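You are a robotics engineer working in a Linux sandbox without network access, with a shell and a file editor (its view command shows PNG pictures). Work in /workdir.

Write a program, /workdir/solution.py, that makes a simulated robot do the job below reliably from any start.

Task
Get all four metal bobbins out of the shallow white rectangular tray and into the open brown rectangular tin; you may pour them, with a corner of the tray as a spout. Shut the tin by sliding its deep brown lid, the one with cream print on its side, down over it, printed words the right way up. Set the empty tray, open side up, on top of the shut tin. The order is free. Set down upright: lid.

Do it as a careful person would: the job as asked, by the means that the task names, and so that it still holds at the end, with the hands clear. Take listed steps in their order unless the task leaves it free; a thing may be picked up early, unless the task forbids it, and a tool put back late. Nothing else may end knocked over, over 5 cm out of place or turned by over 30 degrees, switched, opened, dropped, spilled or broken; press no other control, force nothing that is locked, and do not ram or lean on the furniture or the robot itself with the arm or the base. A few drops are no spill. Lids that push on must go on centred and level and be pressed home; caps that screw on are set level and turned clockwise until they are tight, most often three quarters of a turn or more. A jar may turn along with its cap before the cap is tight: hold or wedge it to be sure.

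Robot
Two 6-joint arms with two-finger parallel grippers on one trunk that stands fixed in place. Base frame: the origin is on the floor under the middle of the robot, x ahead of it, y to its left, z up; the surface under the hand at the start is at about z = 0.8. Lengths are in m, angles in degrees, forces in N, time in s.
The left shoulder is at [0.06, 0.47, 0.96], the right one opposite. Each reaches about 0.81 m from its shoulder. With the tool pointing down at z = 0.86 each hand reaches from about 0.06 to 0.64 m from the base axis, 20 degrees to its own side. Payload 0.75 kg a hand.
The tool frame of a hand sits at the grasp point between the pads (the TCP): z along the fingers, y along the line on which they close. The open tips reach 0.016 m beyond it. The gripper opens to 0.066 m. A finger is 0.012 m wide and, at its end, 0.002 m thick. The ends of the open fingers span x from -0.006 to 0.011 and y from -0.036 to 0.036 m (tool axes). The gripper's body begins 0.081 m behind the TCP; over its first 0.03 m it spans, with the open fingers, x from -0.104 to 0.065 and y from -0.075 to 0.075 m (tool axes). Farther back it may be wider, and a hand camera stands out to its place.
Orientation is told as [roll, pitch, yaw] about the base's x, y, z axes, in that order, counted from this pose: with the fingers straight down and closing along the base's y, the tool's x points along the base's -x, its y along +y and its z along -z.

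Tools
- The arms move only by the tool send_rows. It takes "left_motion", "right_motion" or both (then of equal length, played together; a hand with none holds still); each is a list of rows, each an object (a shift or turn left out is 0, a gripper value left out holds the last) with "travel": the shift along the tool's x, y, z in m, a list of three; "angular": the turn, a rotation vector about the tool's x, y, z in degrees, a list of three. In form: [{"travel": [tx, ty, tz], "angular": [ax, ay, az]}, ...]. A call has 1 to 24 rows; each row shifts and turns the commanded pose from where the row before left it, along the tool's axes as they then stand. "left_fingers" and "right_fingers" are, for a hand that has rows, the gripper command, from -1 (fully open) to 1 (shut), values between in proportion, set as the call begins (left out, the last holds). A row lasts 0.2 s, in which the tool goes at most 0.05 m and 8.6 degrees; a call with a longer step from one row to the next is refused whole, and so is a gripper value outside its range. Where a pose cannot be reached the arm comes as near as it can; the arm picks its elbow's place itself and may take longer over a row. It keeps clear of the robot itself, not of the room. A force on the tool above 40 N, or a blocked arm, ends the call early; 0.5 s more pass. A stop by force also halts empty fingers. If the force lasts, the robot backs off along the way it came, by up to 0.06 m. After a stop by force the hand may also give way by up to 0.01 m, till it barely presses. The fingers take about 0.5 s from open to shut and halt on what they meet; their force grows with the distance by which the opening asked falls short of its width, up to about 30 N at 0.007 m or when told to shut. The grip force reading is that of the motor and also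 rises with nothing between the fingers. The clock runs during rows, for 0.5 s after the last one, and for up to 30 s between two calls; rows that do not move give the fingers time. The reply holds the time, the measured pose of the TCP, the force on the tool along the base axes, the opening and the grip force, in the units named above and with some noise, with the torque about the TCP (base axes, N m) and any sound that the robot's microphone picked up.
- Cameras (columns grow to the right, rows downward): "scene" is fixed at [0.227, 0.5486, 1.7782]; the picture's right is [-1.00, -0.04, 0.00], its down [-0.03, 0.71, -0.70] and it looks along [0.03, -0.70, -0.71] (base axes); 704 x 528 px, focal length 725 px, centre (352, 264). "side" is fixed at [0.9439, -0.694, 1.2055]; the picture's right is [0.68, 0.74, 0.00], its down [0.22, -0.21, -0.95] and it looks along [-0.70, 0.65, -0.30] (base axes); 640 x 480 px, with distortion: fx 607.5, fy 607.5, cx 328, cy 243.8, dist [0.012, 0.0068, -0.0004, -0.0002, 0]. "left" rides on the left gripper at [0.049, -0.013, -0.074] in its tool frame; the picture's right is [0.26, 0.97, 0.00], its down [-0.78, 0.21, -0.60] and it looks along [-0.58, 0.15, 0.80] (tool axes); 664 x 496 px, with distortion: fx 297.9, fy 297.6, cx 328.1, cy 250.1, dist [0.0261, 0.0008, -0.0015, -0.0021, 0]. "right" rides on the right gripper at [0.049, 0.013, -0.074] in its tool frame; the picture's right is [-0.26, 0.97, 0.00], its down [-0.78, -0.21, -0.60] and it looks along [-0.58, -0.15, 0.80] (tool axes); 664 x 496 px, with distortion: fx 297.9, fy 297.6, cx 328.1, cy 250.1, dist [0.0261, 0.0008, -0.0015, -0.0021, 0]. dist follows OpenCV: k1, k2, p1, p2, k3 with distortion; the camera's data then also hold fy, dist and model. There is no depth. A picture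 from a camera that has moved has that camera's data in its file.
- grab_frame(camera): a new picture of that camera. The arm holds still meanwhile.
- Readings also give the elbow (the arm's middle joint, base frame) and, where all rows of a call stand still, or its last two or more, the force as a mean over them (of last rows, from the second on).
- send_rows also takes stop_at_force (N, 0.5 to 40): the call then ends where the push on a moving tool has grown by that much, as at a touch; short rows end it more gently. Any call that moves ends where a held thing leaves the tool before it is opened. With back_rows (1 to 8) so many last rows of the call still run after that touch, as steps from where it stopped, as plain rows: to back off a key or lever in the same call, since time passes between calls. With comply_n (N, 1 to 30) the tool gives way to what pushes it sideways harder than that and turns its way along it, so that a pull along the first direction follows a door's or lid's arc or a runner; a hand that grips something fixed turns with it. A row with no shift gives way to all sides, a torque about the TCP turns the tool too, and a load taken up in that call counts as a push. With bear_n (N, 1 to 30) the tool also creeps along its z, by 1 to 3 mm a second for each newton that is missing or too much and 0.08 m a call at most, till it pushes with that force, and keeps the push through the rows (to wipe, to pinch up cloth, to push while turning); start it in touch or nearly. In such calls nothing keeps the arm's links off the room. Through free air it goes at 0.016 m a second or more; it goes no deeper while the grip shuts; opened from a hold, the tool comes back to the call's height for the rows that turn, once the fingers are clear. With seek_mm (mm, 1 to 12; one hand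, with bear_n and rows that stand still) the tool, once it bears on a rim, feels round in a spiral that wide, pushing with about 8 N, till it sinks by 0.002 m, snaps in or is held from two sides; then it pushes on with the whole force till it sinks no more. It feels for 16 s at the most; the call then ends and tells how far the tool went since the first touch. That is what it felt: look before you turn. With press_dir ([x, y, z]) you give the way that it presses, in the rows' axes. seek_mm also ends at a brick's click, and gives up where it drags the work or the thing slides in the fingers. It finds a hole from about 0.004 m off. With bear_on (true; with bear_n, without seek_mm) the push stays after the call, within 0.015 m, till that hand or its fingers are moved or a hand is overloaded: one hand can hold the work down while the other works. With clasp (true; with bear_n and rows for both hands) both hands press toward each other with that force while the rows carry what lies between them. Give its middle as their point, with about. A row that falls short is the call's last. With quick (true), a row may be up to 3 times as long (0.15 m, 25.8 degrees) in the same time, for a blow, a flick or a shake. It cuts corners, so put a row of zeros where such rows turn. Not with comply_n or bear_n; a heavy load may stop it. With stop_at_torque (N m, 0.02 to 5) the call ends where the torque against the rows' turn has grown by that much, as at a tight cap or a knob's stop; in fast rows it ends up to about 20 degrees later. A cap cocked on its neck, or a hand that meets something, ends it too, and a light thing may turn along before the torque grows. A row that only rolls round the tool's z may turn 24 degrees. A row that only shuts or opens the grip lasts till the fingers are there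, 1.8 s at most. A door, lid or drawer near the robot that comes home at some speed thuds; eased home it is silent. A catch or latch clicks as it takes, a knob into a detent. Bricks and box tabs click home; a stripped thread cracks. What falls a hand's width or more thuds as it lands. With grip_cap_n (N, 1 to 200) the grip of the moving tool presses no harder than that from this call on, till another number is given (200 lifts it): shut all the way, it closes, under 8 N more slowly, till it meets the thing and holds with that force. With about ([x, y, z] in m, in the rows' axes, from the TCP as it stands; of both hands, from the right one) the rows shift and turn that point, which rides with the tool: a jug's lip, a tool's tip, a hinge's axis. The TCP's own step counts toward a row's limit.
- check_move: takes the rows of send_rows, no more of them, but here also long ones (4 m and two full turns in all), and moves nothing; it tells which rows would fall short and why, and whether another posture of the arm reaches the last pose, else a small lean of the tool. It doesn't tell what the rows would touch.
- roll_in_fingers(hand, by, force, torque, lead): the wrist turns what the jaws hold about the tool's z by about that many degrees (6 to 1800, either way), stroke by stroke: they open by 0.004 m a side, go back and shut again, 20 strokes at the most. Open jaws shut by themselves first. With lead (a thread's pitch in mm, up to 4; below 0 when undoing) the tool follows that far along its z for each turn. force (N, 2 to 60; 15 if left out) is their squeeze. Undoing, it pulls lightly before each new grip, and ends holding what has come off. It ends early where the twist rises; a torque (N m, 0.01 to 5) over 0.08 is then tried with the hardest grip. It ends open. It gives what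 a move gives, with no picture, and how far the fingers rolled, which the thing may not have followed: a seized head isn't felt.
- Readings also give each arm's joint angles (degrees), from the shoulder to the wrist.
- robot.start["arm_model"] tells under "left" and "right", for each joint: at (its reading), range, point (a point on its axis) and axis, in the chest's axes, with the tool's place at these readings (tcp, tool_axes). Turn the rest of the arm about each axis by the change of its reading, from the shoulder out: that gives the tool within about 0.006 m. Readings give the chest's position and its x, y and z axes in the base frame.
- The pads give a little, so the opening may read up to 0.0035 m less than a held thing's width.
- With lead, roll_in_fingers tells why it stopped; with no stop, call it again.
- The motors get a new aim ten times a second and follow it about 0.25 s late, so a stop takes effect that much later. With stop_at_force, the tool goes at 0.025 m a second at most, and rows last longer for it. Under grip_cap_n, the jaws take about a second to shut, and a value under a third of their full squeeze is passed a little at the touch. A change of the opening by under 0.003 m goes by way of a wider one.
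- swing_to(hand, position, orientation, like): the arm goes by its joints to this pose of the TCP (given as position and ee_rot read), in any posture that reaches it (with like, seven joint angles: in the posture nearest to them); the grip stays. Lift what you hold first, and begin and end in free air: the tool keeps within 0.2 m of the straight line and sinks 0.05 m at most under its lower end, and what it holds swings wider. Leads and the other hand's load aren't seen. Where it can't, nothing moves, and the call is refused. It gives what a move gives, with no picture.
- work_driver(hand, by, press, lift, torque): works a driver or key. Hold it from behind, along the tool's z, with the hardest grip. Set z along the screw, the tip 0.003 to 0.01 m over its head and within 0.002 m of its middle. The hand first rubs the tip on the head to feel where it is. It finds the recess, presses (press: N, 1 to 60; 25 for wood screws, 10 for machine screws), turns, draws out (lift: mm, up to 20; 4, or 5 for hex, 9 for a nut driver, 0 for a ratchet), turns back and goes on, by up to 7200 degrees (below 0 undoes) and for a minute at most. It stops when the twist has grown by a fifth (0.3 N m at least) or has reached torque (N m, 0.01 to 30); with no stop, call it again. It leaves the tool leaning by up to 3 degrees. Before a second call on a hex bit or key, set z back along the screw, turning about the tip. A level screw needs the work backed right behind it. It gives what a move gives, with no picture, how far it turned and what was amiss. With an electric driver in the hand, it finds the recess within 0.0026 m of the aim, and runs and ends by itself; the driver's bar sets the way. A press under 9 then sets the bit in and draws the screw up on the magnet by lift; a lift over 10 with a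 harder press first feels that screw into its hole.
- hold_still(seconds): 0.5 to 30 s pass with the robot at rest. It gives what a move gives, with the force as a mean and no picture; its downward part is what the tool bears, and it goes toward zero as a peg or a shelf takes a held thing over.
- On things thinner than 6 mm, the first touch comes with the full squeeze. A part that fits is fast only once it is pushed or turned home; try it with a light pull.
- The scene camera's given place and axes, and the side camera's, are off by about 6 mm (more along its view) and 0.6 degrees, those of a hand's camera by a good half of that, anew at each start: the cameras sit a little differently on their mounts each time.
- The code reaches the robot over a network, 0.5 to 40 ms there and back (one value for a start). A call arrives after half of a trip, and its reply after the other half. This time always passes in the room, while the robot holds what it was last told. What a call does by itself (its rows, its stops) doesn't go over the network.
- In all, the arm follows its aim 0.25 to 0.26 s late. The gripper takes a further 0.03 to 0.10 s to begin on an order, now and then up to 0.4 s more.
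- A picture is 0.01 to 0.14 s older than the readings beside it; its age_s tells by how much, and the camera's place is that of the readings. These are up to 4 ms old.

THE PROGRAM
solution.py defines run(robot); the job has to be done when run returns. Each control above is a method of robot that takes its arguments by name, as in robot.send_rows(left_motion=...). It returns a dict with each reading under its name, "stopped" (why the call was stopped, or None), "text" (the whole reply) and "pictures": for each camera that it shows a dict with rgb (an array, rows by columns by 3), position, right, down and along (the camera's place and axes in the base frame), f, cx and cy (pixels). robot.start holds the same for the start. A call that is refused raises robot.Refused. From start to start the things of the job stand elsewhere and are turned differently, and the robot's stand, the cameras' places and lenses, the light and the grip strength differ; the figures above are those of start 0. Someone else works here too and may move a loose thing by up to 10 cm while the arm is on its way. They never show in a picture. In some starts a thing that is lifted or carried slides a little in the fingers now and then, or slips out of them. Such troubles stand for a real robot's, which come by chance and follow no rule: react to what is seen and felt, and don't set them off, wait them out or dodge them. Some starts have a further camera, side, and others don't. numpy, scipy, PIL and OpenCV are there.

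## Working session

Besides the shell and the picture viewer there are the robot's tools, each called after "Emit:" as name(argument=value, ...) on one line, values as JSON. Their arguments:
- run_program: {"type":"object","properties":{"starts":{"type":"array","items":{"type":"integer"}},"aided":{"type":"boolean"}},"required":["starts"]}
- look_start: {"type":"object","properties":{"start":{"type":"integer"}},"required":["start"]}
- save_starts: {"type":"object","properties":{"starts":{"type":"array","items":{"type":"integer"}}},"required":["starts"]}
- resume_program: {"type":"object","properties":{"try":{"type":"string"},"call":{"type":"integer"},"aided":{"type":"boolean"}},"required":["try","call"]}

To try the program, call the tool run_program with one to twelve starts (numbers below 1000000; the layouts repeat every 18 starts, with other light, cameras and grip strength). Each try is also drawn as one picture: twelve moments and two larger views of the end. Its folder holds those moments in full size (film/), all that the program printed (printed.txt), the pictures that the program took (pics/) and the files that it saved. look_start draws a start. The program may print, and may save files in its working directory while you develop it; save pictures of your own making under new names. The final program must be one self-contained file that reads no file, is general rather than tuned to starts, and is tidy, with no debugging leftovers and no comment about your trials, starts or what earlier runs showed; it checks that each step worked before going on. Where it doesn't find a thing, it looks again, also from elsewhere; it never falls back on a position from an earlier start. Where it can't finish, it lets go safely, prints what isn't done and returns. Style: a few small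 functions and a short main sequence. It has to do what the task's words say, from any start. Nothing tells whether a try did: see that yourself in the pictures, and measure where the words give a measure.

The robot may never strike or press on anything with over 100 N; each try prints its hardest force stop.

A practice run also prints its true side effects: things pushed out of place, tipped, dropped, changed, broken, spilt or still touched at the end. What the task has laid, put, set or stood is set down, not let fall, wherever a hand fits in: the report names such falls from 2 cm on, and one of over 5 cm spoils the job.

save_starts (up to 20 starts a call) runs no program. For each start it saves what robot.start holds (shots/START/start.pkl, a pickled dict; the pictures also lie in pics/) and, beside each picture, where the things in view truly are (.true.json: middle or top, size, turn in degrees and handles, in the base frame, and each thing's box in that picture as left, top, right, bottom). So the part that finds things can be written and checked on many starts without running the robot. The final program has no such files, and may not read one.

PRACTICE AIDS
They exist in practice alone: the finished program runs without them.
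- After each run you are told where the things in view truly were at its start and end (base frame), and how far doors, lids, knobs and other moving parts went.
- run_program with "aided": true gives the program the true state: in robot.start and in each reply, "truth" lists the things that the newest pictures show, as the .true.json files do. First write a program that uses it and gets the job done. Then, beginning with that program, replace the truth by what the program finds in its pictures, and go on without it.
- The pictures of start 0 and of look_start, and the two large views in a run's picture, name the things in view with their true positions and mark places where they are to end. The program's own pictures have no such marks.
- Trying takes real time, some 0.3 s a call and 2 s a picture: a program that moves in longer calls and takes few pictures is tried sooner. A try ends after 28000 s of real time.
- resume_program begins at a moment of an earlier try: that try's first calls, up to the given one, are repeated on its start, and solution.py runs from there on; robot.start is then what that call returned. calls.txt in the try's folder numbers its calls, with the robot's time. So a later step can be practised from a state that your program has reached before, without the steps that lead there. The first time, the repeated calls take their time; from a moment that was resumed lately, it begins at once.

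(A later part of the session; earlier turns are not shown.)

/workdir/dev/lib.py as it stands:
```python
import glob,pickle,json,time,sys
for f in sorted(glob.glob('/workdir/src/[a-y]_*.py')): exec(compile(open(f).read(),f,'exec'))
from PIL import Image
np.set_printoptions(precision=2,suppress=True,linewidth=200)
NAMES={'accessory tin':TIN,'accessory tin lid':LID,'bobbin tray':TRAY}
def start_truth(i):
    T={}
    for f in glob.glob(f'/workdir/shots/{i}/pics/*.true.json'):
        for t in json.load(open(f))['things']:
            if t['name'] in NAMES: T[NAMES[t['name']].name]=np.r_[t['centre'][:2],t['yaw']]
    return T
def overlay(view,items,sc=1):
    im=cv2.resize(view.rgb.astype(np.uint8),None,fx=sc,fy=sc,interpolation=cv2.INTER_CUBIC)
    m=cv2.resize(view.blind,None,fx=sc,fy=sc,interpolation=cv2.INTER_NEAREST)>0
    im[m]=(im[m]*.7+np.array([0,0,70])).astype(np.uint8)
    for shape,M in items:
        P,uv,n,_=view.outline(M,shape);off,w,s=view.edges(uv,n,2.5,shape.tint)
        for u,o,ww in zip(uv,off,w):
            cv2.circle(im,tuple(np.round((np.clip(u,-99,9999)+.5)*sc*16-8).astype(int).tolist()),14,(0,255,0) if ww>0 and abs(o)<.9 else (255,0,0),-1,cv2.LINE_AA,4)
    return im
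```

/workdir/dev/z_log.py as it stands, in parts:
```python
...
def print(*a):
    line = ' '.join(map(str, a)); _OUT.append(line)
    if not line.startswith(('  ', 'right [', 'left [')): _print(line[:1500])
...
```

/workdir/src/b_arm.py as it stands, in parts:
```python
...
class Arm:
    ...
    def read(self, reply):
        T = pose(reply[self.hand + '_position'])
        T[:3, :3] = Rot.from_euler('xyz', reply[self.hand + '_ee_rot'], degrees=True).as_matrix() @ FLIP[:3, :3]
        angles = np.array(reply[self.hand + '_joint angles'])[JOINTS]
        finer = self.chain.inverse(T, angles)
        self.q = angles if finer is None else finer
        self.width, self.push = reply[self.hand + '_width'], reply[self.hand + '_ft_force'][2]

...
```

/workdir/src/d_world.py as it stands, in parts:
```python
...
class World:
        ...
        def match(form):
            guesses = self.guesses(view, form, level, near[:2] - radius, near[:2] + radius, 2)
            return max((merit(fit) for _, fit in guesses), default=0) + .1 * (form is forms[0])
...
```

```bash
cd /workdir; grep -n -E "spot|load|moved|missed|grip" runs/028_start1017/debug.txt | sed -n '1,200p' | awk 'NR>45' | cut -c1-220 | head -70; echo; cat dev/ov.py; cat dev/logs.py
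```

```text
114:   spot 123 left tin True share 0.90 at 0.435 -0.009 8.8 moved 0.1 true err [2.4 2.8] -0.2
116:   spot 125 left tray True share 1.00 at 0.380 0.192 -89.7 moved 0.1 true err [1.9 4.6] 0.3
124:   grip 133 left 0 -> 0.0193 force 21.1
128:   spot 139 left tin True share 1.00 at 0.435 -0.009 8.8 moved 0.1 true err [2.3 2.9] -0.2
134:   grip 147 left 0.03 -> 0.0304 force 0.1
138:   spot 153 left tray True share 1.00 at 0.380 0.192 -89.7 moved 0.4 true err [1.9 4. ] 0.3
139:   spot 153 left tray True share 1.00 at 0.380 0.192 -89.7 moved 0.2 true err [2.  4.1] 0.3
140:   spot 153 left lid True share 0.85 at 0.401 -0.197 33.2 moved 0.1 true err [2.5 3.3] 0.2
141:   spot 153 left tin True share 0.90 at 0.435 -0.009 8.8 moved 0.1 true err [2.3 2.9] -0.2
143:   spot 156 right tin True share 1.00 at 0.435 -0.009 8.8 moved 0.2 true err [2.3 2.8] -0.2
144:   spot 156 right lid True share 0.94 at 0.399 -0.198 33.0 moved 1.6 true err [1.5 2.1] 0.0
145:   spot 158 right tin True share 0.99 at 0.435 -0.010 8.7 moved 0.2 true err [1.8 1.9] -0.3
146:   spot 158 right tray True share 1.00 at 0.379 0.192 -89.7 moved 0.7 true err [1.4 3.9] 0.3
147:   spot 160 right lid True share 1.00 at 0.401 -0.197 33.1 moved 0.1 true err [2.9 2.7] 0.1
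148:   spot 162 right lid True share 1.00 at 0.401 -0.197 33.1 moved 0.3 true err [3.1 3. ] 0.1
149:   spot 162 right tray True share 0.93 at 0.379 0.192 -89.7 moved 0.5 true err [1.3 3.6] 0.3
150:   spot 164 right lid True share 1.00 at 0.400 -0.198 33.0 moved 0.4 true err [2.2 2. ] -0.0
155:   grip 170 right 0 -> 0.0574 force 21.4
159:   load 176 lid change [ 0.06  0.18 -0.27  0.03  0.09 -0.12] rel [ 62.  155.2 121. ] dyaw 0.0 tilt 1 0 base [0.433, -0.012, 0.837] est-true [3.  1.8 0.7]
160:   spot 176 right tin True share 0.41 at 0.467 -0.003 8.5 moved 32.5 true err [33.9  8.6] -0.5
161:the tin has been moved
162:   load 178 lid change [ 0.69  0.05 -0.56  0.02  0.03 -0.06] rel [ 32.1 151.8 121. ] dyaw 0.0 tilt 0 0 base [0.433, -0.012, 0.837] est-true [4.3 1.9 0.3]
163:   spot 178 right tin True share 1.00 at 0.439 -0.007 8.4 moved 28.3 true err [6.  4.5] -0.6
164:the tin has been moved
165:   load 180 lid change [ 0.31  0.03  0.24  0.03  0.17 -0.07] rel [ 57.  148.9 120. ] dyaw -1.0 tilt 1 0 base [0.433, -0.012, 0.837] est-true [5.1 2.7 0.5]
166:   spot 180 right tin True share 1.00 at 0.439 -0.008 8.4 moved 0.2 true err [6.2 4.4] -0.6
167:   load 182 lid change [ 1.25  0.11 -0.12  0.06  0.27 -0.15] rel [ 20.7  28.1 128. ] dyaw -1.0 tilt 23 0 base [0.433, -0.012, 0.837] est-true [5.9 2.1 0. ]
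193:   spot 211 right lid True share 1.00 at 0.438 0.001 8.8 moved 5.0 true err [0.5 0.6] -0.2
194:   spot 216 left lid True share 1.00 at 0.440 0.002 8.8 moved 2.1 true err [2.2 1.7] -0.2
195:   spot 218 left lid True share 1.00 at 0.440 0.003 8.9 moved 0.8 true err [2.  2.5] -0.1
196:   spot 218 left tray True share 0.99 at 0.379 0.191 -89.7 moved 0.2 true err [1.1 3.4] 0.3
197:   spot 220 left tray True share 1.00 at 0.379 0.192 -89.8 moved 0.1 true err [1.2 3.5] 0.2
205:   grip 229 left 0 -> 0.0019 force 20.6
211:   load 239 tray change [ 0.12 -3.04 -5.6  -0.21  0.94  0.49] rel [-0.8  1.1 84. ] dyaw 0.0 tilt 0 0 base [0.438, 0.0, 0.842] est-true [ 1.9  7.  -2. ]
216:   grip 244 left 0.01 -> 0.0101 force 0.1
219:   spot 249 left tray True share 0.90 at 0.441 0.001 -171.2 moved 2.6 true err [0.7 4.2] -0.2

exec(open('/workdir/dev/logs.py').read())
if __name__=='__main__':
    s,L=load_log(sys.argv[1]);ims=[]
    for k,e in enumerate(L):
        if str(e['n']) in sys.argv[3:]:
            e,v,W,items=prepared(L,k)
            im=overlay(v,items+[(b,inv(W.eye(v))@W.pose(b)) for b in W.levels],1);cv2.putText(im,str(e['n']),(5,20),0,.7,(255,255,0),2);ims.append(cv2.resize(im,(664,496)))
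    while len(ims)%2: ims.append(ims[0]*0)
    Image.fromarray(np.vstack([np.hstack(ims[i:i+2]) for i in range(0,len(ims),2)])).save(sys.argv[2])
exec(open('/workdir/dev/lib.py').read())
BOX={b.name:b for b in (TIN,LID,TRAY)}
def load_log(run):
    s,L=pickle.load(open(run+'/log.pkl','rb'));K={h:Chain(s,h) for h in('left','right')}
    for e in L:
        W=World();W.x,W.P=e['x'].copy(),e['P'].copy();W.levels={BOX[n]:l for n,l in e['levels'].items()}
        pic=dict(e['picture'],rgb=cv2.imdecode(e['jpg'],1))
        arm=None if e['q'] is None else SimpleNamespace(hand=e['camera'],chain=K[e['camera']],q=e['q'])
        e['view']=View(e['camera'],pic,arm);e['W']=W;e['arm']=arm
    return s,L
BOX['bobbin']=BOBBIN
def prepared(L,k):
    e=L[k];v=e['view'];W=L[min(k+1,len(L)-1)]['W'];items=[]
    if e['arm']:
        M=inv(W.mount(v))
        for part in Fingers(e['width']).parts: v.cover(M,part)
    lv=dict(e['W'].levels);lv.update(W.levels);W=copy.copy(W);W.levels=lv
    if e['load']:
        b=BOX[e['load'][0]];nxt=L[min(k+1,len(L)-1)]['load'];held=e['load'][1]
        if b is not BOBBIN: items.append((b,M@held))
    return e,v,W,items
```

```bash
cd /workdir; awk '/load .* lid/{f=1} f' runs/028_start1025/debug.txt | cut -c1-240 | head -70
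```

```text
   load 155 lid change [ 4.44  0.4   2.67 -0.05  1.37  0.22] rel [-16.4 126.5 141. ] dyaw 2.0 tilt 1 0 base [0.31, -0.123, 0.837] est-true [-5.7 -0.1  2. ]
   spot 155 right tin False share 0.69 at 0.307 -0.125 -89.6 moved 0.0 true err [-3.1 -2. ] 2.4
   load 158 lid change [ 1.03  0.29  0.26 -0.06  0.13  0.05] rel [  16.9 -139.5  162. ] dyaw 3.0 tilt 3 0 base [0.31, -0.123, 0.837] est-true [-1.4 -0.9  3.9]
   spot 158 right tin True share 0.85 at 0.308 -0.123 -89.1 moved 2.3 true err [-1.9 -0.1] 2.9
   load 161 lid change [-0.43 -0.5  -0.24  0.01  0.07 -0.01] rel [ 36.2 138.3 159. ] dyaw -18.0 tilt 1 0 base [0.31, -0.123, 0.837] est-true [-5.1  2.   2.4]
   spot 161 right tin True share 0.82 at 0.309 -0.130 -91.7 moved 7.1 true err [-0.9 -7.2] 0.3
   load 163 lid change [-0.23  0.41 -0.47 -0.07  0.01 -0.  ] rel [ -8.1 -25.3 124. ] dyaw 0.0 tilt 23 0 base [0.31, -0.123, 0.837] est-true [-2.9  2.7  3.8]
      g164 z 0.968 err [-1.  -1.4  4.5] [ 0.2 -0.4  0.3] F 5.0 w 0.0573 rel [ -7.1 -27.3 109. ] dyaw 0.0 tilt 23 0 base [0.31, -0.123, 0.837] est-true [-3.4  2.7  4.3]
      g165 z 0.954 err [0.5 1.5 1.2] [ 0.2 -0.5  0. ] F 5.7 w 0.0573 rel [ -9.2 -24.3  92. ] dyaw -1.0 tilt 23 0 base [0.31, -0.123, 0.837] est-true [-2.9  2.6  4. ]
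      g166 z 0.943 err [ 0.6 -0.1  0.4] [0.1 0.2 0.1] F 5.3 w 0.0573 rel [ -5.3 -21.2  80. ] dyaw -1.0 tilt 23 0 base [0.31, -0.123, 0.837] est-true [-3.5  3.1  4.3]
      g167 z 0.938 err [1.6 0.4 0.3] [ 0.1 -0.  -0.3] F 5.3 w 0.0573 rel [ -5.7 -19.1  75. ] dyaw -2.0 tilt 23 0 base [0.31, -0.125, 0.837] est-true [-2.6  2.5  4.2]
      g168 z 0.937 err [ 0.9 -1.1 -1.6] [-0.5  0.1  0.4] F -3.3 w 0.0573 rel [ -5.3 -18.9  72. ] dyaw -3.0 tilt 23 0 base [0.31, -0.131, 0.837] est-true [-2.5  3.2  4.3]
      g169 z 0.937 err [ 0.7 -0.9 -0.1] [-0.3  0.1  0.6] F -1.8 w 0.0573 rel [ -5.3 -18.9  73. ] dyaw -3.0 tilt 23 0 base [0.31, -0.135, 0.837] est-true [-2.8  2.8  3.9]
      g170 z 0.934 err [ 0.1 -0.4  0.2] [-0.1 -0.1 -0. ] F -1.8 w 0.0573 rel [ -3. -20.  71.] dyaw -3.0 tilt 22 0 base [0.31, -0.136, 0.837] est-true [-2.6  2.6  3.8]
      g171 z 0.932 err [ 0.   0.3 -0.2] [ 0.2  0.1 -0. ] F -1.4 w 0.0573 rel [ -2. -19.  68.] dyaw -3.0 tilt 21 0 base [0.309, -0.138, 0.837] est-true [-2.7  2.6  4. ]
      g172 z 0.929 err [-0.1 -0.7  1.1] [ 0.   0.1 -0.3] F -2.4 w 0.0573 rel [  0.3 -18.   68. ] dyaw -2.0 tilt 21 0 base [0.309, -0.139, 0.837] est-true [-2.9  2.8  3.1]
      g173 z 0.931 err [-0.2 -1.9  2.3] [-0.1 -0.2  0.7] F -3.8 w 0.0573 rel [  0.5 -14.   70. ] dyaw 0.0 tilt 21 0 base [0.31, -0.14, 0.837] est-true [-3.4  2.8  3.6]
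      g174 z 0.931 err [-0.9 -0.8  0.9] [-0.1  0.   0.4] F -2.6 w 0.0573 rel [  0.6 -11.   69. ] dyaw 0.0 tilt 18 0 base [0.313, -0.139, 0.837] est-true [-3.7  2.8  3.6]
      g175 z 0.931 err [0.2 0.1 0.9] [ 0.  -0.   0.5] F -2.9 w 0.0573 rel [ 0.5 -9.  69. ] dyaw 0.0 tilt 14 0 base [0.317, -0.138, 0.837] est-true [-3.6  2.4  2.6]
      g176 z 0.930 err [ 0.   0.3 -0.8] [-0.5  0.1  0.7] F -2.3 w 0.0573 rel [-0.7 -5.  66. ] dyaw 0.0 tilt 10 0 base [0.318, -0.138, 0.837] est-true [-4.3  1.9  2.7]
      g177 z 0.928 err [-0.8 -1.8 -0.3] [-0.1  0.1  0.6] F -3.1 w 0.0573 rel [ 1.2 -2.9 65. ] dyaw 0.0 tilt 6 0 base [0.319, -0.138, 0.837] est-true [-4.1  1.5  2.4]
      g178 z 0.924 err [ 0.4 -0.5 -0. ] [-0.3 -0.2  0.6] F -3.2 w 0.0573 rel [ 0.1 -1.  61. ] dyaw 0.0 tilt 4 0 base [0.321, -0.138, 0.837] est-true [-4.6  1.8  2.5]
      g179 z 0.917 err [-0.2 -0.7  1. ] [-0.1  0.3  0.4] F -1.9 w 0.0573 rel [ 0.  0. 55.] dyaw 0.0 tilt 1 0 base [0.321, -0.138, 0.837] est-true [-4.1  1.5  2. ]
      g180 z 0.907 err [1.8 0.5 1.9] [0.1 0.  0.2] F 4.9 w 0.0573 rel [ 1.   0.1 46. ] dyaw 0.0 tilt 1 0 base [0.322, -0.136, 0.837] est-true [-3.7  2.   1.9]
      g181 z 0.895 err [0.  0.5 0. ] [ 0.2 -0.1 -0.2] F 5.4 w 0.0573 rel [ 1.   0.1 32. ] dyaw -1.0 tilt 2 0 base [0.321, -0.136, 0.837] est-true [-4.6  1.9  2. ]
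      g182 z 0.883 err [-0.4 -0.4 -0.7] [-0.1 -0.   0.4] F 5.5 w 0.0573 rel [ 0.1 -1.  19. ] dyaw 0.0 tilt 1 0 base [0.321, -0.137, 0.837] est-true [-3.9  1.2  2.3]
      g183 z 0.873 err [-0.   0.4  0.3] [-0.1  0.1  0.4] F 6.5 w 0.0573 rel [ 0.  0. 10.] dyaw 0.0 tilt 1 0 base [0.321, -0.137, 0.837] est-true [-4.5  2.1  2.3]
      g184 z 0.866 err [-0.1  0.1  2.4] [ 0.1 -0.2  0.3] F 9.2 w 0.057 rel [ 1.1 -0.9  5. ] dyaw 0.0 tilt 0 0 base [0.321, -0.137, 0.837] est-true [-3.8  2.6  2.4]
      g185 z 0.861 err [1.  1.1 7. ] [ 0.6 -0.2 -0.2] F 20.4 w 0.0568 rel [0. 0. 5.] dyaw -1.0 tilt 0 0 base [0.321, -0.137, 0.837] est-true [-3.7  2.4  2. ]
      g187 z 0.865 err [-2.2 -2.8 -3.2] [-0.9  0.6  0. ] F -8.2 w 0.066 
      g188 z 0.877 err [-1.2 -0.9 -0. ] [-0.1  0.2 -0. ] F -8.7 w 0.066 
      g189 z 0.894 err [-0.5 -0.4  0. ] [-0.2  0.2 -0.2] F -9.1 w 0.066 
   spot 192 right lid True share 0.97 at 0.320 -0.139 87.4 moved 4.8 true err [-1.2 -2.1] 1.4
   spot 197 right tray True share 0.83 at 0.303 0.057 -89.0 moved 1.1 true err [-6.  -1.5] 1.0
      g199 z 0.888 err [1.4 0.2 4.3] [0.1 0.1 0.1] F 5.1 w 0.0218 
      g200 z 0.870 err [ 0.4 -0.8  0.1] [ 0.1  0.1 -0. ] F 5.3 w 0.0218 
      g201 z 0.854 err [-0.2 -1.3 -0.7] [ 0.1 -0.1 -0.1] F 4.5 w 0.0218 
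      g202 z 0.840 err [ 0.  -0.5 -1.2] [-0.2 -0.5  0.3] F 5.6 w 0.0218 
      g203 z 0.828 err [-1.3 -0.2 -0.6] [-0.3  0.   0.1] F 5.5 w 0.0218 
      g204 z 0.818 err [-0.   0.7  3. ] [0.2 0.1 0.2] F 8.9 w 0.0215 
   grip 205 right 0 -> 0.002 force 31.9
      g206 z 0.827 err [-1.5 -3.2 -4. ] [-0.9  0.6  0. ] F -5.1 w 0.0019 rel [-188.7  -25.2  -33. ] dyaw 4.0 tilt 1 0 base [0.321, -0.137, 0.842] est-true [-6.6  3.2  2.6]
      g207 z 0.839 err [-1.3 -2.7 -5.4] [-0.5  0.4 -0.1] F -6.8 w 0.0019 rel [-189.7  -25.3  -22. ] dyaw 4.0 tilt 1 0 base [0.321, -0.137, 0.842] est-true [-6.5  2.6  2.2]
      g210 z 0.848 err [-0.7 -2.7 -2.8] [-0.4  0.2  0.1] F -9.2 w 0.0019 rel [-169.   -20.8  -12. ] dyaw 4.0 tilt 2 0 base [0.321, -0.137, 0.842] est-true [-5.9  2.9  2.2]
      g211 z 0.860 err [ 0.3 -1.   0.4] [-0.4  0.2  0.1] F -8.7 w 0.0019 rel [-171.  -20.    3.] dyaw 4.0 tilt 2 0 base [0.321, -0.137, 0.842] est-true [-5.9  2.6  2.4]
      g212 z 0.877 err [-0.9 -2.5  0.1] [-0.4  0.2  0.1] F -10.0 w 0.0019 rel [-169.   -20.8   19. ] dyaw 4.0 tilt 2 0 base [0.321, -0.137, 0.842] est-true [-6.1  3.1  3.2]
   load 215 tray change [-0.04 -0.74 -1.07  0.79  0.01 -0.05] rel [ 3.6  5.3 82. ] dyaw 0.0 tilt 1 0 base [0.321, -0.137, 0.842] est-true [-5.9  3.   1.6]
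      g216 z 0.919 err [-0.8 -0.9  4.9] [ 0.4 -0.3  0.7] F 5.4 w 0.0019 rel [ 4.7  4.3 67. ] dyaw 0.0 tilt 1 0 base [0.321, -0.137, 0.842] est-true [-6.   2.3  1.9]
      g217 z 0.909 err [ 0.1 -0.9  0.3] [0.  0.1 0. ] F 6.1 w 0.0019 rel [ 4.6  5.3 52. ] dyaw 0.0 tilt 1 0 base [0.321, -0.137, 0.842] est-true [-6.1  2.2  2.3]
      g218 z 0.902 err [ 0.4 -0.7  0. ] [-0.   0.1 -0. ] F 5.4 w 0.0019 rel [ 4.6  5.3 45. ] dyaw 0.0 tilt 1 0 base [0.321, -0.137, 0.842] est-true [-5.8  2.4  2. ]
      g219 z 0.897 err [ 1.4 -0.1  3.5] [ 0.2 -0.1 -0.2] F 18.5 w 0.0019 rel [ 3.6  5.3 43. ] dyaw -1.0 tilt 1 0 base [0.322, -0.137, 0.842] est-true [-5.8  2.1  2.5]
   grip 220 right 0.01 -> 0.0103 force 0.1
      g221 z 0.906 err [-1.6 -1.4 -1.3] [-0.7  0.5  0. ] F -10.3 w 0.0098 
      g222 z 0.918 err [-1.6 -2.2  0.8] [-0.3  0.2 -0. ] F -9.1 w 0.0098 
   spot 225 right tray True share 0.94 at 0.323 -0.146 -93.4 moved 10.1 true err [-1.9 -2.3] 1.6
right [-0.08 -0.22 -0.17  1.69  1.28 -0.28  0.1   0.26] [-0.8  -1.63 -2.63 -0.13 -0.1   0.2 ]
left [0. 0. 0. 0. 0. 0. 0. 0.] [0. 0. 0. 0. 0. 0.]
```

```bash
cd /workdir; python3 dev/ov.py runs/028_start1017 /tmp/a.png 176 178; python3 dev/ov.py runs/028_start1025 /tmp/b.png 155 161; python3 -c "
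from PIL import Image; import numpy as np
Image.fromarray(np.vstack([np.array(Image.open('/tmp/a.png')),np.array(Image.open('/tmp/b.png'))])).save('/tmp/c.png')"; cat src/c_vision.py
```

```text
# ---------------------------------------------------------------- pictures

# Weights on log(r, g, b) that make a thing stand out: from the table, and else from other things.
BROWN = np.float32([[2, -2.6, .2], [-.5, 0, 0]])
WHITE = np.float32([[-1, 0, 1.3]])
DARK = np.float32([[-.35, -.35, -.1]])
SIDES = np.array([[1., 0, 0], [0, 1, 0], [-1, 0, 0], [0, -1, 0]])
WALL, FLOOR = .003, .004
EDGE_ON, MIRROR = -.04, .36  # a glossy wall seen between these cosines mirrors the table


class Box:
    """A thing with a rounded rectangular outline; its frame is in the middle of its foot.

    Each of its lines is (inset, height, low, high): it shows while the cosine between its
    side's normal and the line of sight lies between low and high.
    """

    def __init__(self, name, size, radius, tint, lines, hollow=False):
        self.name, self.size, self.radius = name, np.array(size), radius
        self.tint, self.lines, self.hollow = tint, lines, hollow
        self.rims = np.vstack([ring(size[0], size[1], radius, z) for z in (0, size[2])])
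        self.sides = [(normal, normal * self.size / 2, np.cross(UP, normal),
                       abs(np.cross(UP, normal) @ self.size) / 2 - radius - .001) for normal in SIDES]

    def gap(self, points):
        """Distance of points from the outline as seen from above, below zero inside."""
        beyond = np.abs(points[..., :2]) - self.size[:2] / 2 + self.radius
        return np.linalg.norm(np.maximum(beyond, 0), axis=-1) + np.minimum(beyond.max(-1), 0) - self.radius

    def clearance(self, points, inside=False):
        """Least distance of points from the walls, on their outer or inner side."""
        gaps = -self.gap(points) - WALL if inside else self.gap(points)
        return np.maximum(gaps, points[:, 2] - self.size[2]).min()

    def contour(self, eye):
        """Points and directions of the outline as seen from this place, and which of them surely show."""
        points, ways, sure = [], [], []
        for (normal, middle, way, half), (inset, z, low, high) in itertools.product(self.sides, self.lines):
            row = middle - inset * normal + z * UP + np.linspace(-half, half, int(half / .002) + 3)[:, None] * way
            facing = unit(eye - row) @ normal
            shows = (facing > low) & (facing < high)
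            points.append(row[shows])
            ways.append(np.tile(way, (shows.sum(), 1)))
            sure.append((facing[shows] < EDGE_ON) | (z < .02))
        for signs in itertools.product((1, -1), repeat=2) if self.size[2] > .03 else ():
            axis = np.r_[signs * (self.size[:2] / 2 - self.radius), 0]
            sight = unit(eye - axis - self.size / 2 * UP)
            facing = signs * sight[:2]
            if facing.prod() < 0 and facing.max() > MIRROR:
                normal = unit(np.cross(UP, sight))
                sign = np.sign(normal[:2] @ signs)
                heights = np.linspace(.004, self.size[2] - .006, 16)[:, None]
                points.append(axis + sign * self.radius * normal + heights * UP)
                ways.append(np.tile(sign * UP, (16, 1)))
                sure.append(np.ones(16, bool))
        return np.vstack(points), np.vstack(ways), np.concatenate(sure)


TIN = Box('tin', (.118, .05, .075), .005, BROWN, [(0, .0745, -1, .03), (WALL, .0745, .03, 1), (0, 0, MIRROR, 1)], True)
LID = Box('lid', (.126, .058, .074), .005, BROWN, [(0, .073, -1, .12), (0, 0, MIRROR, 1)])
LYING = Box('lid', (.126, .074, .058), .002, BROWN, [(0, .0575, -1, .12), (0, 0, MIRROR, 1)], None)
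UPTURNED = Box('lid', LID.size, .005, BROWN, [(0, .0735, -1, .03), (WALL, .0735, .03, 1), (0, 0, MIRROR, 1)], True)
ENDWISE = Box('lid', (.074, .058, .126), .002, BROWN, [(0, .1255, -1, .12), (0, 0, MIRROR, 1)], None)
TRAY = Box('tray', (.11, .075, .012), .007, WHITE, [(0, .0115, -1, 1)], True)
BOBBIN = Box('bobbin', (.021, .021, .011), .0105, WHITE, [])
LID_FORMS = [LID, LYING, UPTURNED, ENDWISE]  # how the lid may land if it falls


class Fingers:
    """The fingers at an opening, in the tool frame, as their own camera sees them."""
    tint = DARK
    OUTLINE = np.array([[15.6, 17.6, -20], [8.3, 1.7, 16.4], [6, .1, 15.2], [-1.2, 0, 15.1], [-21.3, 5.6, -40]]) / 1000
    BLADE = np.array([[9.5, 3, 17.5], [7, -1, 16.5], [-2, -1, 16.5], [-2, 3, 16.5], [16.5, 19, -20],
                      [19, 1, -20], [-32, 7, -66], [-30, 30, -50], [17, 30, -40], [20, 5, -60]]) / 1000
    ROOT = np.array([[x, y, z] for x, z in ((18, -26), (24, -34), (28, -43), (30, -55), (0, -50))
                     for y in (3, 46)]) / 1000

    def __init__(self, width):
        self.parts, points, ways = [], [], []
        for sign in (-1, 1):
            outline, *parts = [(part + [0, width / 2, 0]) * [1, sign, 1]
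                               for part in (self.OUTLINE, self.BLADE, self.ROOT)]
            self.parts += parts
            for first, count in ((0, 14), (2, 6), (3, 14)):
                way = outline[first + 1] - outline[first]
                points.append(outline[first] + way * np.linspace(.12, .88, count)[:, None])
                ways.append(np.tile(sign * unit(way), (count, 1)))
        self.edges = np.vstack(points), np.vstack(ways), np.ones(sum(map(len, points)), bool)

    def contour(self, eye):
        return self.edges


def sample(image, pixels, outside=0):
    rows = pixels.reshape(len(pixels), -1, 2).astype(np.float32)
    values = cv2.remap(image, rows, None, cv2.INTER_LINEAR, borderValue=outside)
    return values.reshape(pixels.shape[:-1] + image.shape[2:])


class View:
    """A picture with the lens distortion taken out."""

    def __init__(self, camera, picture, arm=None):
        self.camera, self.arm = camera, arm
        self.angles = arm.q if arm else None
        self.given = pose(picture['position'])
        self.given[:3, :3] = Rot.from_matrix(np.c_[picture['right'], picture['down'], picture['along']]).as_matrix()
        self.focal = np.array([picture['f'], picture.get('fy', picture['f'])])
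        self.centre = np.array([picture['cx'], picture['cy']]) - .5
        rgb = np.asarray(picture['rgb'])
        lens = np.c_[np.r_[np.diag(self.focal), [[0, 0]]], np.r_[self.centre, 1]]
        maps = cv2.initUndistortRectifyMap(lens, np.array(picture.get('dist', [0.] * 5)), None, lens,
                                           rgb.shape[1::-1], cv2.CV_32FC1)
        self.rgb = np.float32(cv2.remap(rgb, *maps, cv2.INTER_CUBIC, borderMode=cv2.BORDER_REPLICATE))
        self.blind = cv2.remap(np.zeros(rgb.shape[:2], np.uint8), *maps, cv2.INTER_NEAREST, borderValue=1)

    def coarse(self, factor):
        """The same view with larger pixels, for what is very near."""
        view, scale = copy.copy(self), 1 / factor
        view.rgb, blind = (cv2.resize(np.float32(image), None, fx=scale, fy=scale, interpolation=cv2.INTER_AREA)
                           for image in (self.rgb, self.blind))
        view.blind = np.uint8(blind > .5)
        view.focal, view.centre = self.focal / factor, (self.centre + .5) / factor - .5
        return view

    def pixels(self, M, points):
        """Where the points of a frame M (given in the camera's frame) show."""
        points = apply(M, points)
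        return points[..., :2] / np.maximum(points[..., 2:], .004) * self.focal + self.centre

    def cover(self, M, points, margin=0):
        hull = cv2.convexHull(self.pixels(M, points).astype(np.int32))
        cv2.fillConvexPoly(self.blind, hull, 1)
        cv2.polylines(self.blind, [hull], True, 1, 2 * margin + 1)

    def slopes(self, tint, blur):
        """Gradient of the tint, scaled to the height of a step."""
        level = cv2.GaussianBlur(np.log(self.rgb + 12) @ tint[0], (0, 0), blur)
        slopes = np.dstack([cv2.Sobel(level, -1, 1, 0), cv2.Sobel(level, -1, 0, 1)]) * (blur * 2.5 / 8)
        return slopes * (1 - self.blind[..., None])

    def outline(self, M, shape):
        """Points of the shape's outline, their pixels, the outward normals there and which surely show."""
        points, ways, sure = shape.contour(inv(M)[:3, 3])
        pixels = self.pixels(M, points)
        along = unit(self.pixels(M, points + ways * 1e-4) - pixels)
        return points, pixels, np.c_[-along[:, 1], along[:, 0]], sure

    def edges(self, pixels, normals, reach, tint):
        """For each pixel: how far along its normal the best edge is, its weight, and whether it is in sight."""
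        steps = np.arange(-reach - 2, reach + 2.01, .5)
        across = np.c_[-normals[:, 1], normals[:, 0]][:, None, None] * np.array([-1.5, 0, 1.5])[:, None]
        strips = pixels[:, None, None] + steps[:, None, None] * normals[:, None, None] + across
        rgb, blind = sample(self.rgb, strips).mean(2), sample(self.blind, strips, 1).max(2) > 0
        level = np.log(rgb + 12) @ tint.T
        jump = np.linalg.norm(rgb[:, 5:-3] - rgb[:, 3:-5], axis=2)
        contrast = jump / (np.linalg.norm(rgb[:, 4:-4], axis=2) + 40)
        merit = np.sqrt(np.clip((level[:, :-8] - level[:, 8:]).max(2) / .4, 0, 1) * np.clip(contrast / .12, 0, 1.5))
        merit *= ~(blind[:, :-8] | blind[:, 4:-4] | blind[:, 8:])
        merit[:, 1:-1] *= (jump[:, 1:-1] >= jump[:, :-2]) & (jump[:, 1:-1] > jump[:, 2:])
        merit[:, [0, -1]] = 0
        steps, rows = steps[4:-4], np.arange(len(pixels))
        best = np.maximum(np.argmax(merit * np.sqrt(jump) * np.exp(-.5 * (steps / reach) ** 2), 1), 1)
        before, peak, after = (jump[rows, best + k] for k in (-1, 0, 1))
        offsets = steps[best] + .25 * np.clip((before - after) / np.minimum(before - 2 * peak + after, -1e-6), -1, 1)
        weights = np.minimum(merit[rows, best], 1)
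        return offsets, weights * (weights > .3), ~blind[:, blind.shape[1] // 2]

    def fit(self, shape, M, spread, reach, step=np.zeros(6), least=.55):
        """Fits the shape's outline to the edges, near the pose M with this covariance.

        The share tells how much of the outline in sight, taken as at least this part of it, lies on edges.
        """
        prior = np.linalg.inv(spread)
        for reach in np.geomspace(reach, 2.5, 4).tolist() + [2.5]:
            T = M @ nudge(step)
            points, pixels, normals, sure = self.outline(T, shape)
            offsets, weights, in_sight = self.edges(pixels, normals, reach, shape.tint)
            seen = apply(T, points)
            pull = normals * self.focal
            pull = np.c_[pull, -np.sum(pull * seen[:, :2], 1) / seen[:, 2]] / seen[:, 2:] @ T[:3, :3]
            J = np.c_[pull, np.radians(np.cross(points, pull))]
            change, scale = np.zeros(6), max(reach / 4, .6)
            for slack in (3, 3, 1, 1, 1, 1):
                misses = offsets - J @ change
                trust = weights * np.where(sure, 1, .3) / (1 + (misses / scale / slack) ** 2) ** 2 / (2 * scale) ** 2
                information = J.T @ (trust[:, None] * J) + prior
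                change = np.linalg.solve(information, J.T @ (trust * offsets) - prior @ step)
            step = step + change
        hits = (weights > 0) & (abs(misses) < .9)
        due = hits | sure
        return SimpleNamespace(step=step, spread=np.linalg.inv(information), strain=step @ prior @ step,
                               points=points[hits], share=hits.sum() / max(np.sum(due & in_sight), least * due.sum()))

    def resembles(self, M, box):
        """Whether the top is white for the tray, brown and smooth for the lid, brown with edges for the tin."""
        pixels = self.pixels(M, grid(np.arange(-27, 28) * .002, np.arange(-10, 11) * .002, box.size[2]))
        level = np.log(sample(cv2.GaussianBlur(self.rgb, (0, 0), 1), pixels) + 12)
        level[sample(self.blind, pixels, 1) > 0] = np.nan
        red, green, blue = np.nanmedian(np.vstack([*level, np.zeros(3)]), 0)
        if box is TRAY:
            return abs(red - green) < .18 and abs(green - blue) < .3
        bends = np.concatenate([abs(np.diff(level.mean(2), 2, axis)).ravel() for axis in (0, 1)])
        return red >= green and box.hollow in (None, np.nanpercentile(np.r_[bends, 0], 95) > .06)

    def scan(self, eye, box, level, xs, ys, yaws):
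        """How well the box, standing at this level, matches the picture on a grid of places and yaws."""
        feet = grid(xs, ys, level).reshape(-1, 3)
        distance = np.linalg.norm(feet.mean(0) + box.size * UP - eye[:3, 3])
        slopes = self.slopes(box.tint, max(1.3, .7 * (xs[1] - xs[0]) * self.focal[0] / distance))
        scores = np.zeros((len(feet), len(yaws)))
        for k, yaw in enumerate(yaws):
            turn = spin(yaw)
            for normal, middle, way, half in box.sides:
                middles = feet + apply(turn, middle)
                facing = unit(eye[:3, 3] - middles - box.size / 2 * UP) @ apply(turn, normal)
                middles[:, 2] += box.size[2] * ((facing < MIRROR) | (box is TRAY))
                first, last = (self.pixels(inv(eye), middles + apply(turn, way) * end) for end in (-half, half))
                along = unit(last - first)
                row = first[:, None] + (last - first)[:, None] * np.linspace(0, 1, 6)[:, None]
                found = sample(slopes, np.clip(row, -9, 9999))
                scores[:, k] += np.clip(found[..., 0] * along[:, 1:] - found[..., 1] * along[:, :1], -.1, .3).mean(1)
        return scores.reshape(len(xs), len(ys), len(yaws))

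    def search(self, eye, box, level, low, high, count):
        """The likeliest places (x, y, yaw) of the box between two corners of the table."""
        xs, ys = (np.arange(a, b, .007) for a, b in zip(low, high))
        yaws = np.arange(0, 180, 10)
        scores, places = self.scan(eye, box, level, xs, ys, yaws), []
        fine = np.linspace(-1, 1, 9)
        for _ in range(count):
            i, j, k = np.unravel_index(scores.argmax(), scores.shape)
            scores[max(i - 2, 0):i + 3, max(j - 2, 0):j + 3] = -1
            axes = xs[i] + .008 * fine, ys[j] + .008 * fine, yaws[k] + 9 * fine
            best = np.unravel_index(self.scan(eye, box, level, *axes).argmax(), (9, 9, 9))
            places.append(np.array([axis[n] for axis, n in zip(axes, best)]))
        return places

    def bobbins(self, eye, middle, radius, least=.5):
        """Feet of the bobbins that stand around this place, known by their rim and their hole."""
        steps = np.arange(-radius, radius, .0005)
        feet = middle + grid(steps, steps, 0)
        pixels = self.pixels(inv(eye), feet + BOBBIN.size * UP)
        level = cv2.GaussianBlur(np.log(sample(self.rgb, pixels) + 12), (0, 0), 1)
        slopes = np.stack(np.gradient(level, axis=(0, 1)), -1) * (sample(self.blind, pixels, 1) == 0)[..., None, None]
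        scores = 0
        for angle in np.linspace(0, np.pi, 16, endpoint=False):
            way = np.array([np.cos(angle), np.sin(angle)])
            edge = np.tanh((abs(slopes @ way) - abs(slopes @ [-way[1], way[0]])).mean(2) / .02)
            for (size, weight), sign in itertools.product(((21, .7), (6.2, .3)), (1, -1)):
                scores += np.roll(edge, np.rint(sign * size * way).astype(int), (0, 1)) * weight / 32
        scores = cv2.GaussianBlur(scores, (0, 0), 1)
        highest = cv2.dilate(scores, cv2.getStructuringElement(cv2.MORPH_ELLIPSE, (69, 69)))
        peaks = (scores > least) & (scores == highest)
        return list(feet[peaks][np.argsort(-scores[peaks])])
```

View /tmp/c.png

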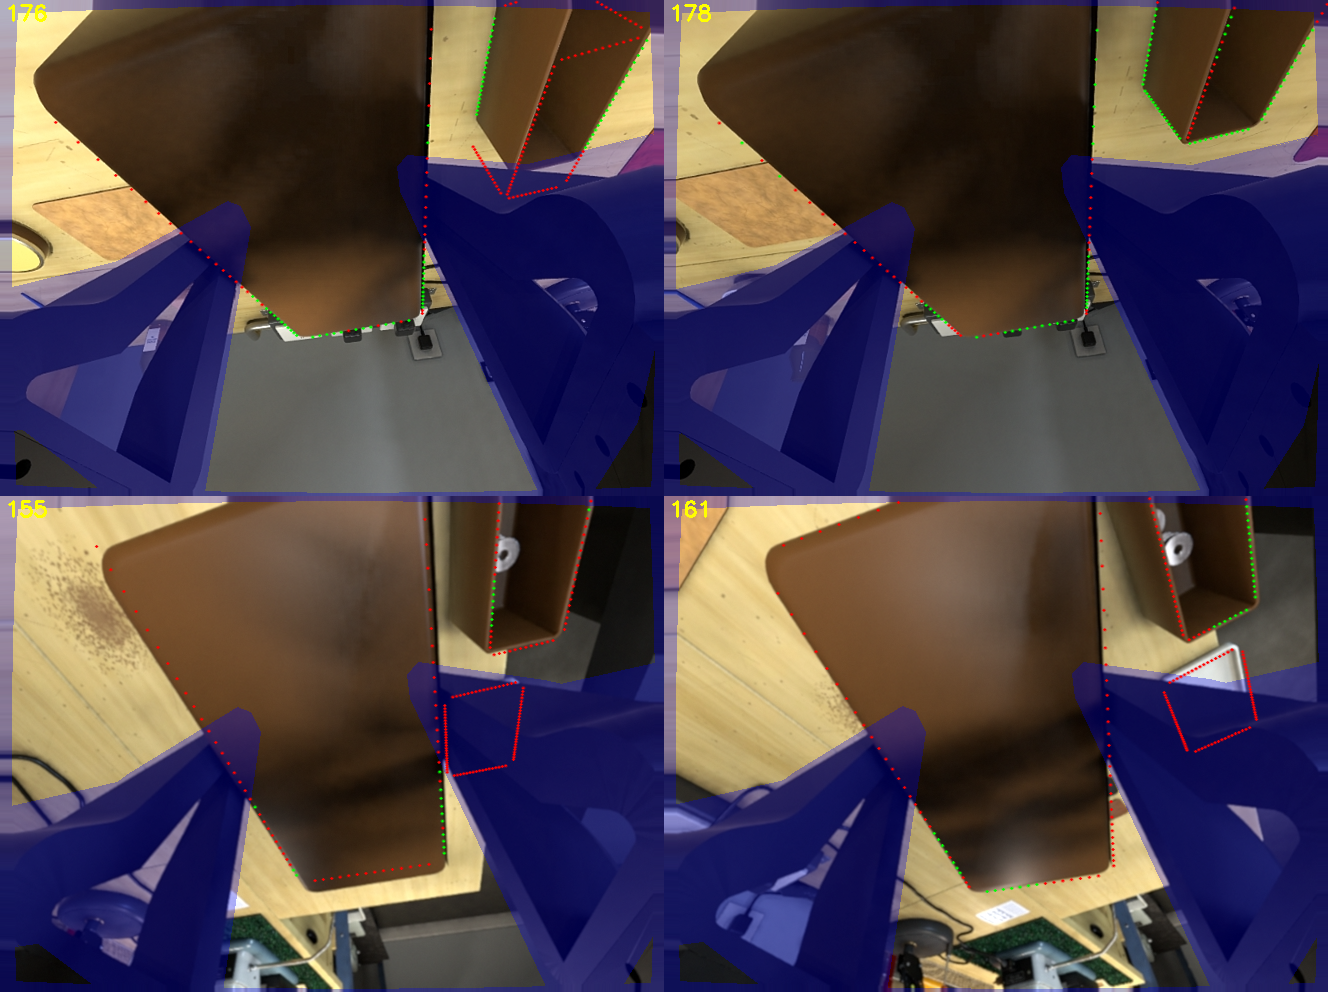

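```bash
cd /workdir; grep -E "spot .* tin|grip .* 0.03 " runs/028_start1025/debug.txt | cut -c1-150; echo; cat > dev/hookerr.py <<'E'
import glob,re,numpy as np,sys
num=lambda s:[float(v) for v in re.findall(r'-?\d+\.?\d*',s)]
for f in sorted(glob.glob('runs/*/debug.txt')):
    if f[5:8]<sys.argv[1]: continue
    L=open(f).read().split('\n');first=next((i for i,l in enumerate(L) if re.match(r'\s+load \d+ lid',l)),None)
    if first is None: continue
    out=[];terr=None;yaw=0
    for l in L[first:]:
        if l.startswith('      g'): break
        m=re.match(r'\s+spot \d+ \w+ tin (\w+) share (\S+) at \S+ \S+ (\S+) moved (\S+)(.*)',l)
        if m:
            out.append(f"{m[1][0]}{m[2]}/{m[4]}");yaw=np.radians(float(m[3]));terr=num(m[5])
        if 'est-true' in l: lerr=num(l.split('est-true')[1])
    s=''
    if terr:
        d=np.array(terr[:2])-lerr[:2];s=f"along {d@[np.cos(yaw),np.sin(yaw)]:.1f} across {d@[-np.sin(yaw),np.cos(yaw)]:.1f} yaw {terr[2]}"
    print(f[5:-10],*out,s)
E
python3 dev/hookerr.py 017 | cut -c1-130 | column -c 200
```

```text
   spot 6 right tin True share 1.00 at 0.316 -0.125 -89.1 moved 340.2 true err [ 9.3 -5.2] 0.9
   spot 8 right tin True share 0.87 at 0.311 -0.129 -88.8 moved 5.9 true err [ 4.1 -8.6] 1.2
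   spot 10 right tin True share 1.00 at 0.311 -0.130 -88.9 moved 1.7 true err [  4.2 -10.3] 1.1
   spot 12 right tin True share 0.97 at 0.310 -0.129 -89.2 moved 1.7 true err [ 3.1 -9. ] 0.8
   spot 32 right tin True share 0.86 at 0.307 -0.126 -88.9 moved 2.8 true err [-0.2 -5.9] 1.1
   grip 40 right 0.03 -> 0.0303 force 0.0
   spot 46 right tin True share 0.82 at 0.307 -0.128 -89.2 moved 2.1 true err [ 0.4 -7.5] 0.8
   spot 62 right tin True share 0.82 at 0.307 -0.127 -89.2 moved 1.0 true err [-0.4 -6.9] 0.8
   grip 70 right 0.03 -> 0.0304 force 0.1
   spot 92 right tin True share 0.98 at 0.307 -0.127 -89.2 moved 0.6 true err [-2.8 -3.8] 2.8
   grip 100 right 0.03 -> 0.0305 force 0.0
   spot 123 right tin True share 1.00 at 0.308 -0.127 -89.2 moved 0.4 true err [-2.4 -3.7] 2.8
   grip 131 right 0.03 -> 0.0294 force 0.0
   spot 155 right tin False share 0.69 at 0.307 -0.125 -89.6 moved 0.0 true err [-3.1 -2. ] 2.4
   spot 158 right tin True share 0.85 at 0.308 -0.123 -89.1 moved 2.3 true err [-1.9 -0.1] 2.9
   spot 161 right tin True share 0.82 at 0.309 -0.130 -91.7 moved 7.1 true err [-0.9 -7.2] 0.3
bash: column: command not found
```

```bash
cd /workdir; python3 dev/hookerr.py 015 | cut -c1-110 | sed 's/_start/ /' | paste - - | cut -c1-200; cat src/b_arm.py | sed -n 60,206p
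```

```text
016 129 T1.00/0.1 along -3.1 across -0.3 yaw -0.2	016 147 T0.94/0.1 along -0.3 across 0.3 yaw -0.2
016 148 F0.80/0.0 T1.00/0.1 T1.00/0.1 along 0.0 across -0.6 yaw 0.0	016 150 T0.90/0.1 along 0.4 across -0.1 yaw 0.0
016 152 T0.89/0.4 along 2.0 across -0.2 yaw 0.0	016 153 T1.00/0.0 along -1.3 across -0.4 yaw -0.1
016 155 F0.66/0.0 F0.79/0.0 T1.00/0.1 F0.79/0.0 along -0.6 across -1.6 yaw 1.1	016 156 T1.00/0.1 along -1.2 across 0.0 yaw 0.2
016 157 T0.98/0.2 along -0.3 across -0.6 yaw 0.2	016 159 T0.93/0.1 along -1.6 across -1.1 yaw 0.6
016 160 T0.82/0.1 along 0.1 across 0.1 yaw 0.1	016 161 T0.96/0.9 along 0.4 across 1.1 yaw 0.5
017 171 	018 165 T1.00/0.1 along 1.1 across 2.3 yaw -0.3
018 178 T0.82/0.0 along 1.1 across 0.8 yaw -0.2	019 171 
019 174 	020 163 
020 164 	020 167 
020 169 	020 175 
020 176 	021 163 
021 164 	021 176 
021 177 	022 177 
022 179 	022 182 
023 176 	023 177 
023 182 	024 177 
024 182 	025 176 
025 177 	025 182 
025 183 	026 198 T1.00/0.1 
026 199 T0.98/0.2 	026 200 T0.92/0.7 
026 201 T0.96/0.4 	026 202 T1.00/0.1 
026 203 F0.70/0.0 T0.96/2.0 T0.77/0.2 	026 204 F0.69/0.0 T0.85/0.2 T0.83/0.6 
026 205 T0.97/0.1 	026 206 T0.96/0.3 
026 207 T0.99/0.3 	026 208 T0.97/0.0 
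026 209 F0.68/0.0 T0.80/2.6 F0.76/0.0 	028 1017 T0.41/32.5 T1.00/28.3 T1.00/0.2 along 0.6 across 2.2 yaw -0.6
028 1025 F0.69/0.0 T0.85/2.3 T0.82/7.1 along 9.8 across 2.3 yaw 0.3	
            T, points, axes = self.links(q)
            miss = np.r_[goal[:3, 3] - T[:3, 3], cv2.Rodrigues(goal[:3, :3] @ T[:3, :3].T)[0][:, 0]]
            if np.abs(miss).max() < 2e-5:
                return q
            J = np.c_[np.cross(axes, T[:3, 3] - points), axes].T
            step = np.degrees(np.linalg.solve(J.T @ J + 1e-7 * np.eye(6), J.T @ miss))
            q = q + step / max(1, np.abs(step).max() / 25)
        return None


class Arm:
    """One arm, moved by true tool poses; the world knows its errors."""

    def __init__(self, robot, world, hand):
        self.robot, self.world, self.hand = robot, world, hand
        self.chain = Chain(robot.start, hand)
        self.shoulder = self.chain.points[1]
        self.side = 1 if hand == 'left' else -1
        self.read(robot.start)
        self.aim = self.q
        self.opening = OPEN   # as last ordered
        self.load = None      # the thing in the fingers
        self.held = None      # its pose in the tool frame
        self.source = None    # and where it stood
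        self.calibrated = False

    def read(self, reply):
        T = pose(reply[self.hand + '_position'])
        T[:3, :3] = Rot.from_euler('xyz', reply[self.hand + '_ee_rot'], degrees=True).as_matrix() @ FLIP[:3, :3]
        angles = np.array(reply[self.hand + '_joint angles'])[JOINTS]
        finer = self.chain.inverse(T, angles)
        self.q = angles if finer is None else finer
        self.width, self.push = reply[self.hand + '_width'], reply[self.hand + '_ft_force'][2]

    def pose(self, q=None):
        """True pose of the tool, now or at other joint readings."""
        q = self.q if q is None else q
        return self.chain.forward(q + self.world.joint_errors(self, q))

    def outward(self, place):
        return unit((place - self.shoulder) * [1, 1, 0])

    def wrist(self, T):
        """Where the wrist is from the shoulder, with the tool at this pose."""
        return apply(T, [0, 0, -.2]) - self.shoulder

    def solve(self, goal, spare=0):
        """Joint readings that put the tool at the goal, with so many degrees to spare, or None."""
        if np.linalg.norm(self.wrist(goal)) > .602 - spare / 1000:
            return None
        waist = bearing(self.wrist(goal))
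        q = self.chain.inverse(goal, np.array([waist, 20, 75, 0, 90, wrap(waist - heading(goal @ FLIP))]))
        if q is None:
            return None
        q[5] = wrap(q[5])
        q = q - self.world.joint_errors(self, q)
        low, high = self.chain.limits.T
        return q if q[2] > 18 and abs(q[3]) < 80 and np.all((q > low + 3 + spare) & (q < high - 3 - spare)) else None

    def need(self, goal):
        q = self.solve(goal)
        if q is None:
            raise OutOfReach(f'the {self.hand} arm does not reach')
        return q

    def command(self, rows, opening):
        """Plays rows; the fingers go to the opening meanwhile, unless that is None."""
        order = {self.hand + '_motion': rows}
        if opening not in (None, self.opening):
            order[self.hand + '_fingers'], self.opening = 1 - 2 * opening / OPEN, opening
        reply = self.robot.send_rows(**order)
        self.read(reply)
        if reply['stopped'] or 'out of reach' in reply['text']:
            self.aim = self.q
            raise Trouble(reply['stopped'] or f'the {self.hand} arm fell short')

    def rows(self, first, last, pace):
        """Rows that turn the joints evenly from one aim to another, by at most `pace` metres each."""
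        change = twist(inv(self.chain.forward(first)) @ self.chain.forward(last))
        least = max(np.linalg.norm(change[:3]) / pace, np.abs(last - first).max() / (pace * 180))
        for count in itertools.count(int(least) + 1):
            path = [self.chain.forward(q) for q in np.linspace(first, last, count + 1)]
            steps = np.array([twist(inv(a) @ b) for a, b in zip(path, path[1:])])
            if np.all(np.linalg.norm(steps.reshape(-1, 2, 3), axis=2) < [.049, 8.4]):
                return [{'travel': step[:3].tolist(), 'angular': step[3:].tolist()} for step in steps]

    def send(self, aims, pace, opening=None):
        rows = [row for first, last in zip([self.aim] + aims, aims) for row in self.rows(first, last, pace)]
        for first in range(0, len(rows), 24):
            self.command(rows[first:first + 24], opening)
        self.aim = aims[-1]
        if self.load and self.width < EMPTY:
            raise Trouble(f'the {self.load.name} has slipped out')

    def travel(self, *goals, opening=None):
        angles = [self.need(goal) for goal in goals]
        aims = [q + np.where(q > before, LEAD_UP, LEAD_DOWN) for before, q in zip([self.q] + angles, angles)]
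        self.send(aims, .025 if self.load else .04, opening)

    def creep(self, goal):
        """Goes to a near pose, making up for the joints' friction."""
        q = self.need(goal)
        lead = np.clip(self.aim - self.q, -LEAD_MOST, LEAD_MOST)
        lead = np.where(q - self.q > LEAD_MOST / 10, np.maximum(lead, LEAD_UP), lead)
        lead = np.where(self.q - q > LEAD_MOST / 10, np.minimum(lead, LEAD_DOWN), lead)
        self.send([q + lead], .008)

    def glide(self, goals):
        """Follows near poses closely; gives up where the tool is held back."""
        for count, goal in enumerate(goals):
            sinking = count and goal[2, 3] < self.pose()[2, 3]
            self.creep(goal)
            if sinking and self.pose()[2, 3] - goal[2, 3] > .007:
                raise Trouble(f'the {self.hand} hand met something')

    def approach(self, goal, way, distance, opening=None):
        """Comes to the goal from so far along this way."""
        self.travel(shifted(goal, way * distance), opening=opening)
        self.glide([shifted(goal, way * part) for part in (.07, .052, .036, .022, .01, 0) if part < distance - .008])

    def settle(self, goal):
        """Creeps on where friction has left the fingertips short of the goal."""
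        miss = apply(self.pose(), PINCH) - apply(goal, PINCH)
        if np.linalg.norm(miss[:2]) > .003 or miss[2] > .004:
            self.creep(goal)

    def drag(self, goals):
        """Feels down for a surface at the first pose, then bears on it along the others."""
        self.approach(shifted(goals[0], UP * .005), UP, .05)
        free = self.push
        for height in np.arange(.002, -.009, -.002):
            if self.push < free + 9:
                self.creep(shifted(goals[0], UP * height))
        surface = self.pose()[2, 3] - goals[0][2, 3]
        for goal in goals[1:]:
            above = self.pose()[2, 3] - goal[2, 3]
            self.creep(shifted(goal, UP * (above if self.push > free + 10 else min(above, surface - .0015))))

    def withdraw(self, way, distance):
        start = self.pose()
        while self.solve(shifted(start, way * distance)) is None and way @ self.outward(start[:3, 3]) > -1:
            way = way - .2 * self.outward(start[:3, 3])
        self.glide([shifted(start, way * part) for part in (.006, .018, .035) if part < distance])
        self.travel(shifted(start, way * distance))

    def grip(self, opening):
        self.command([{}, {}], opening)
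```

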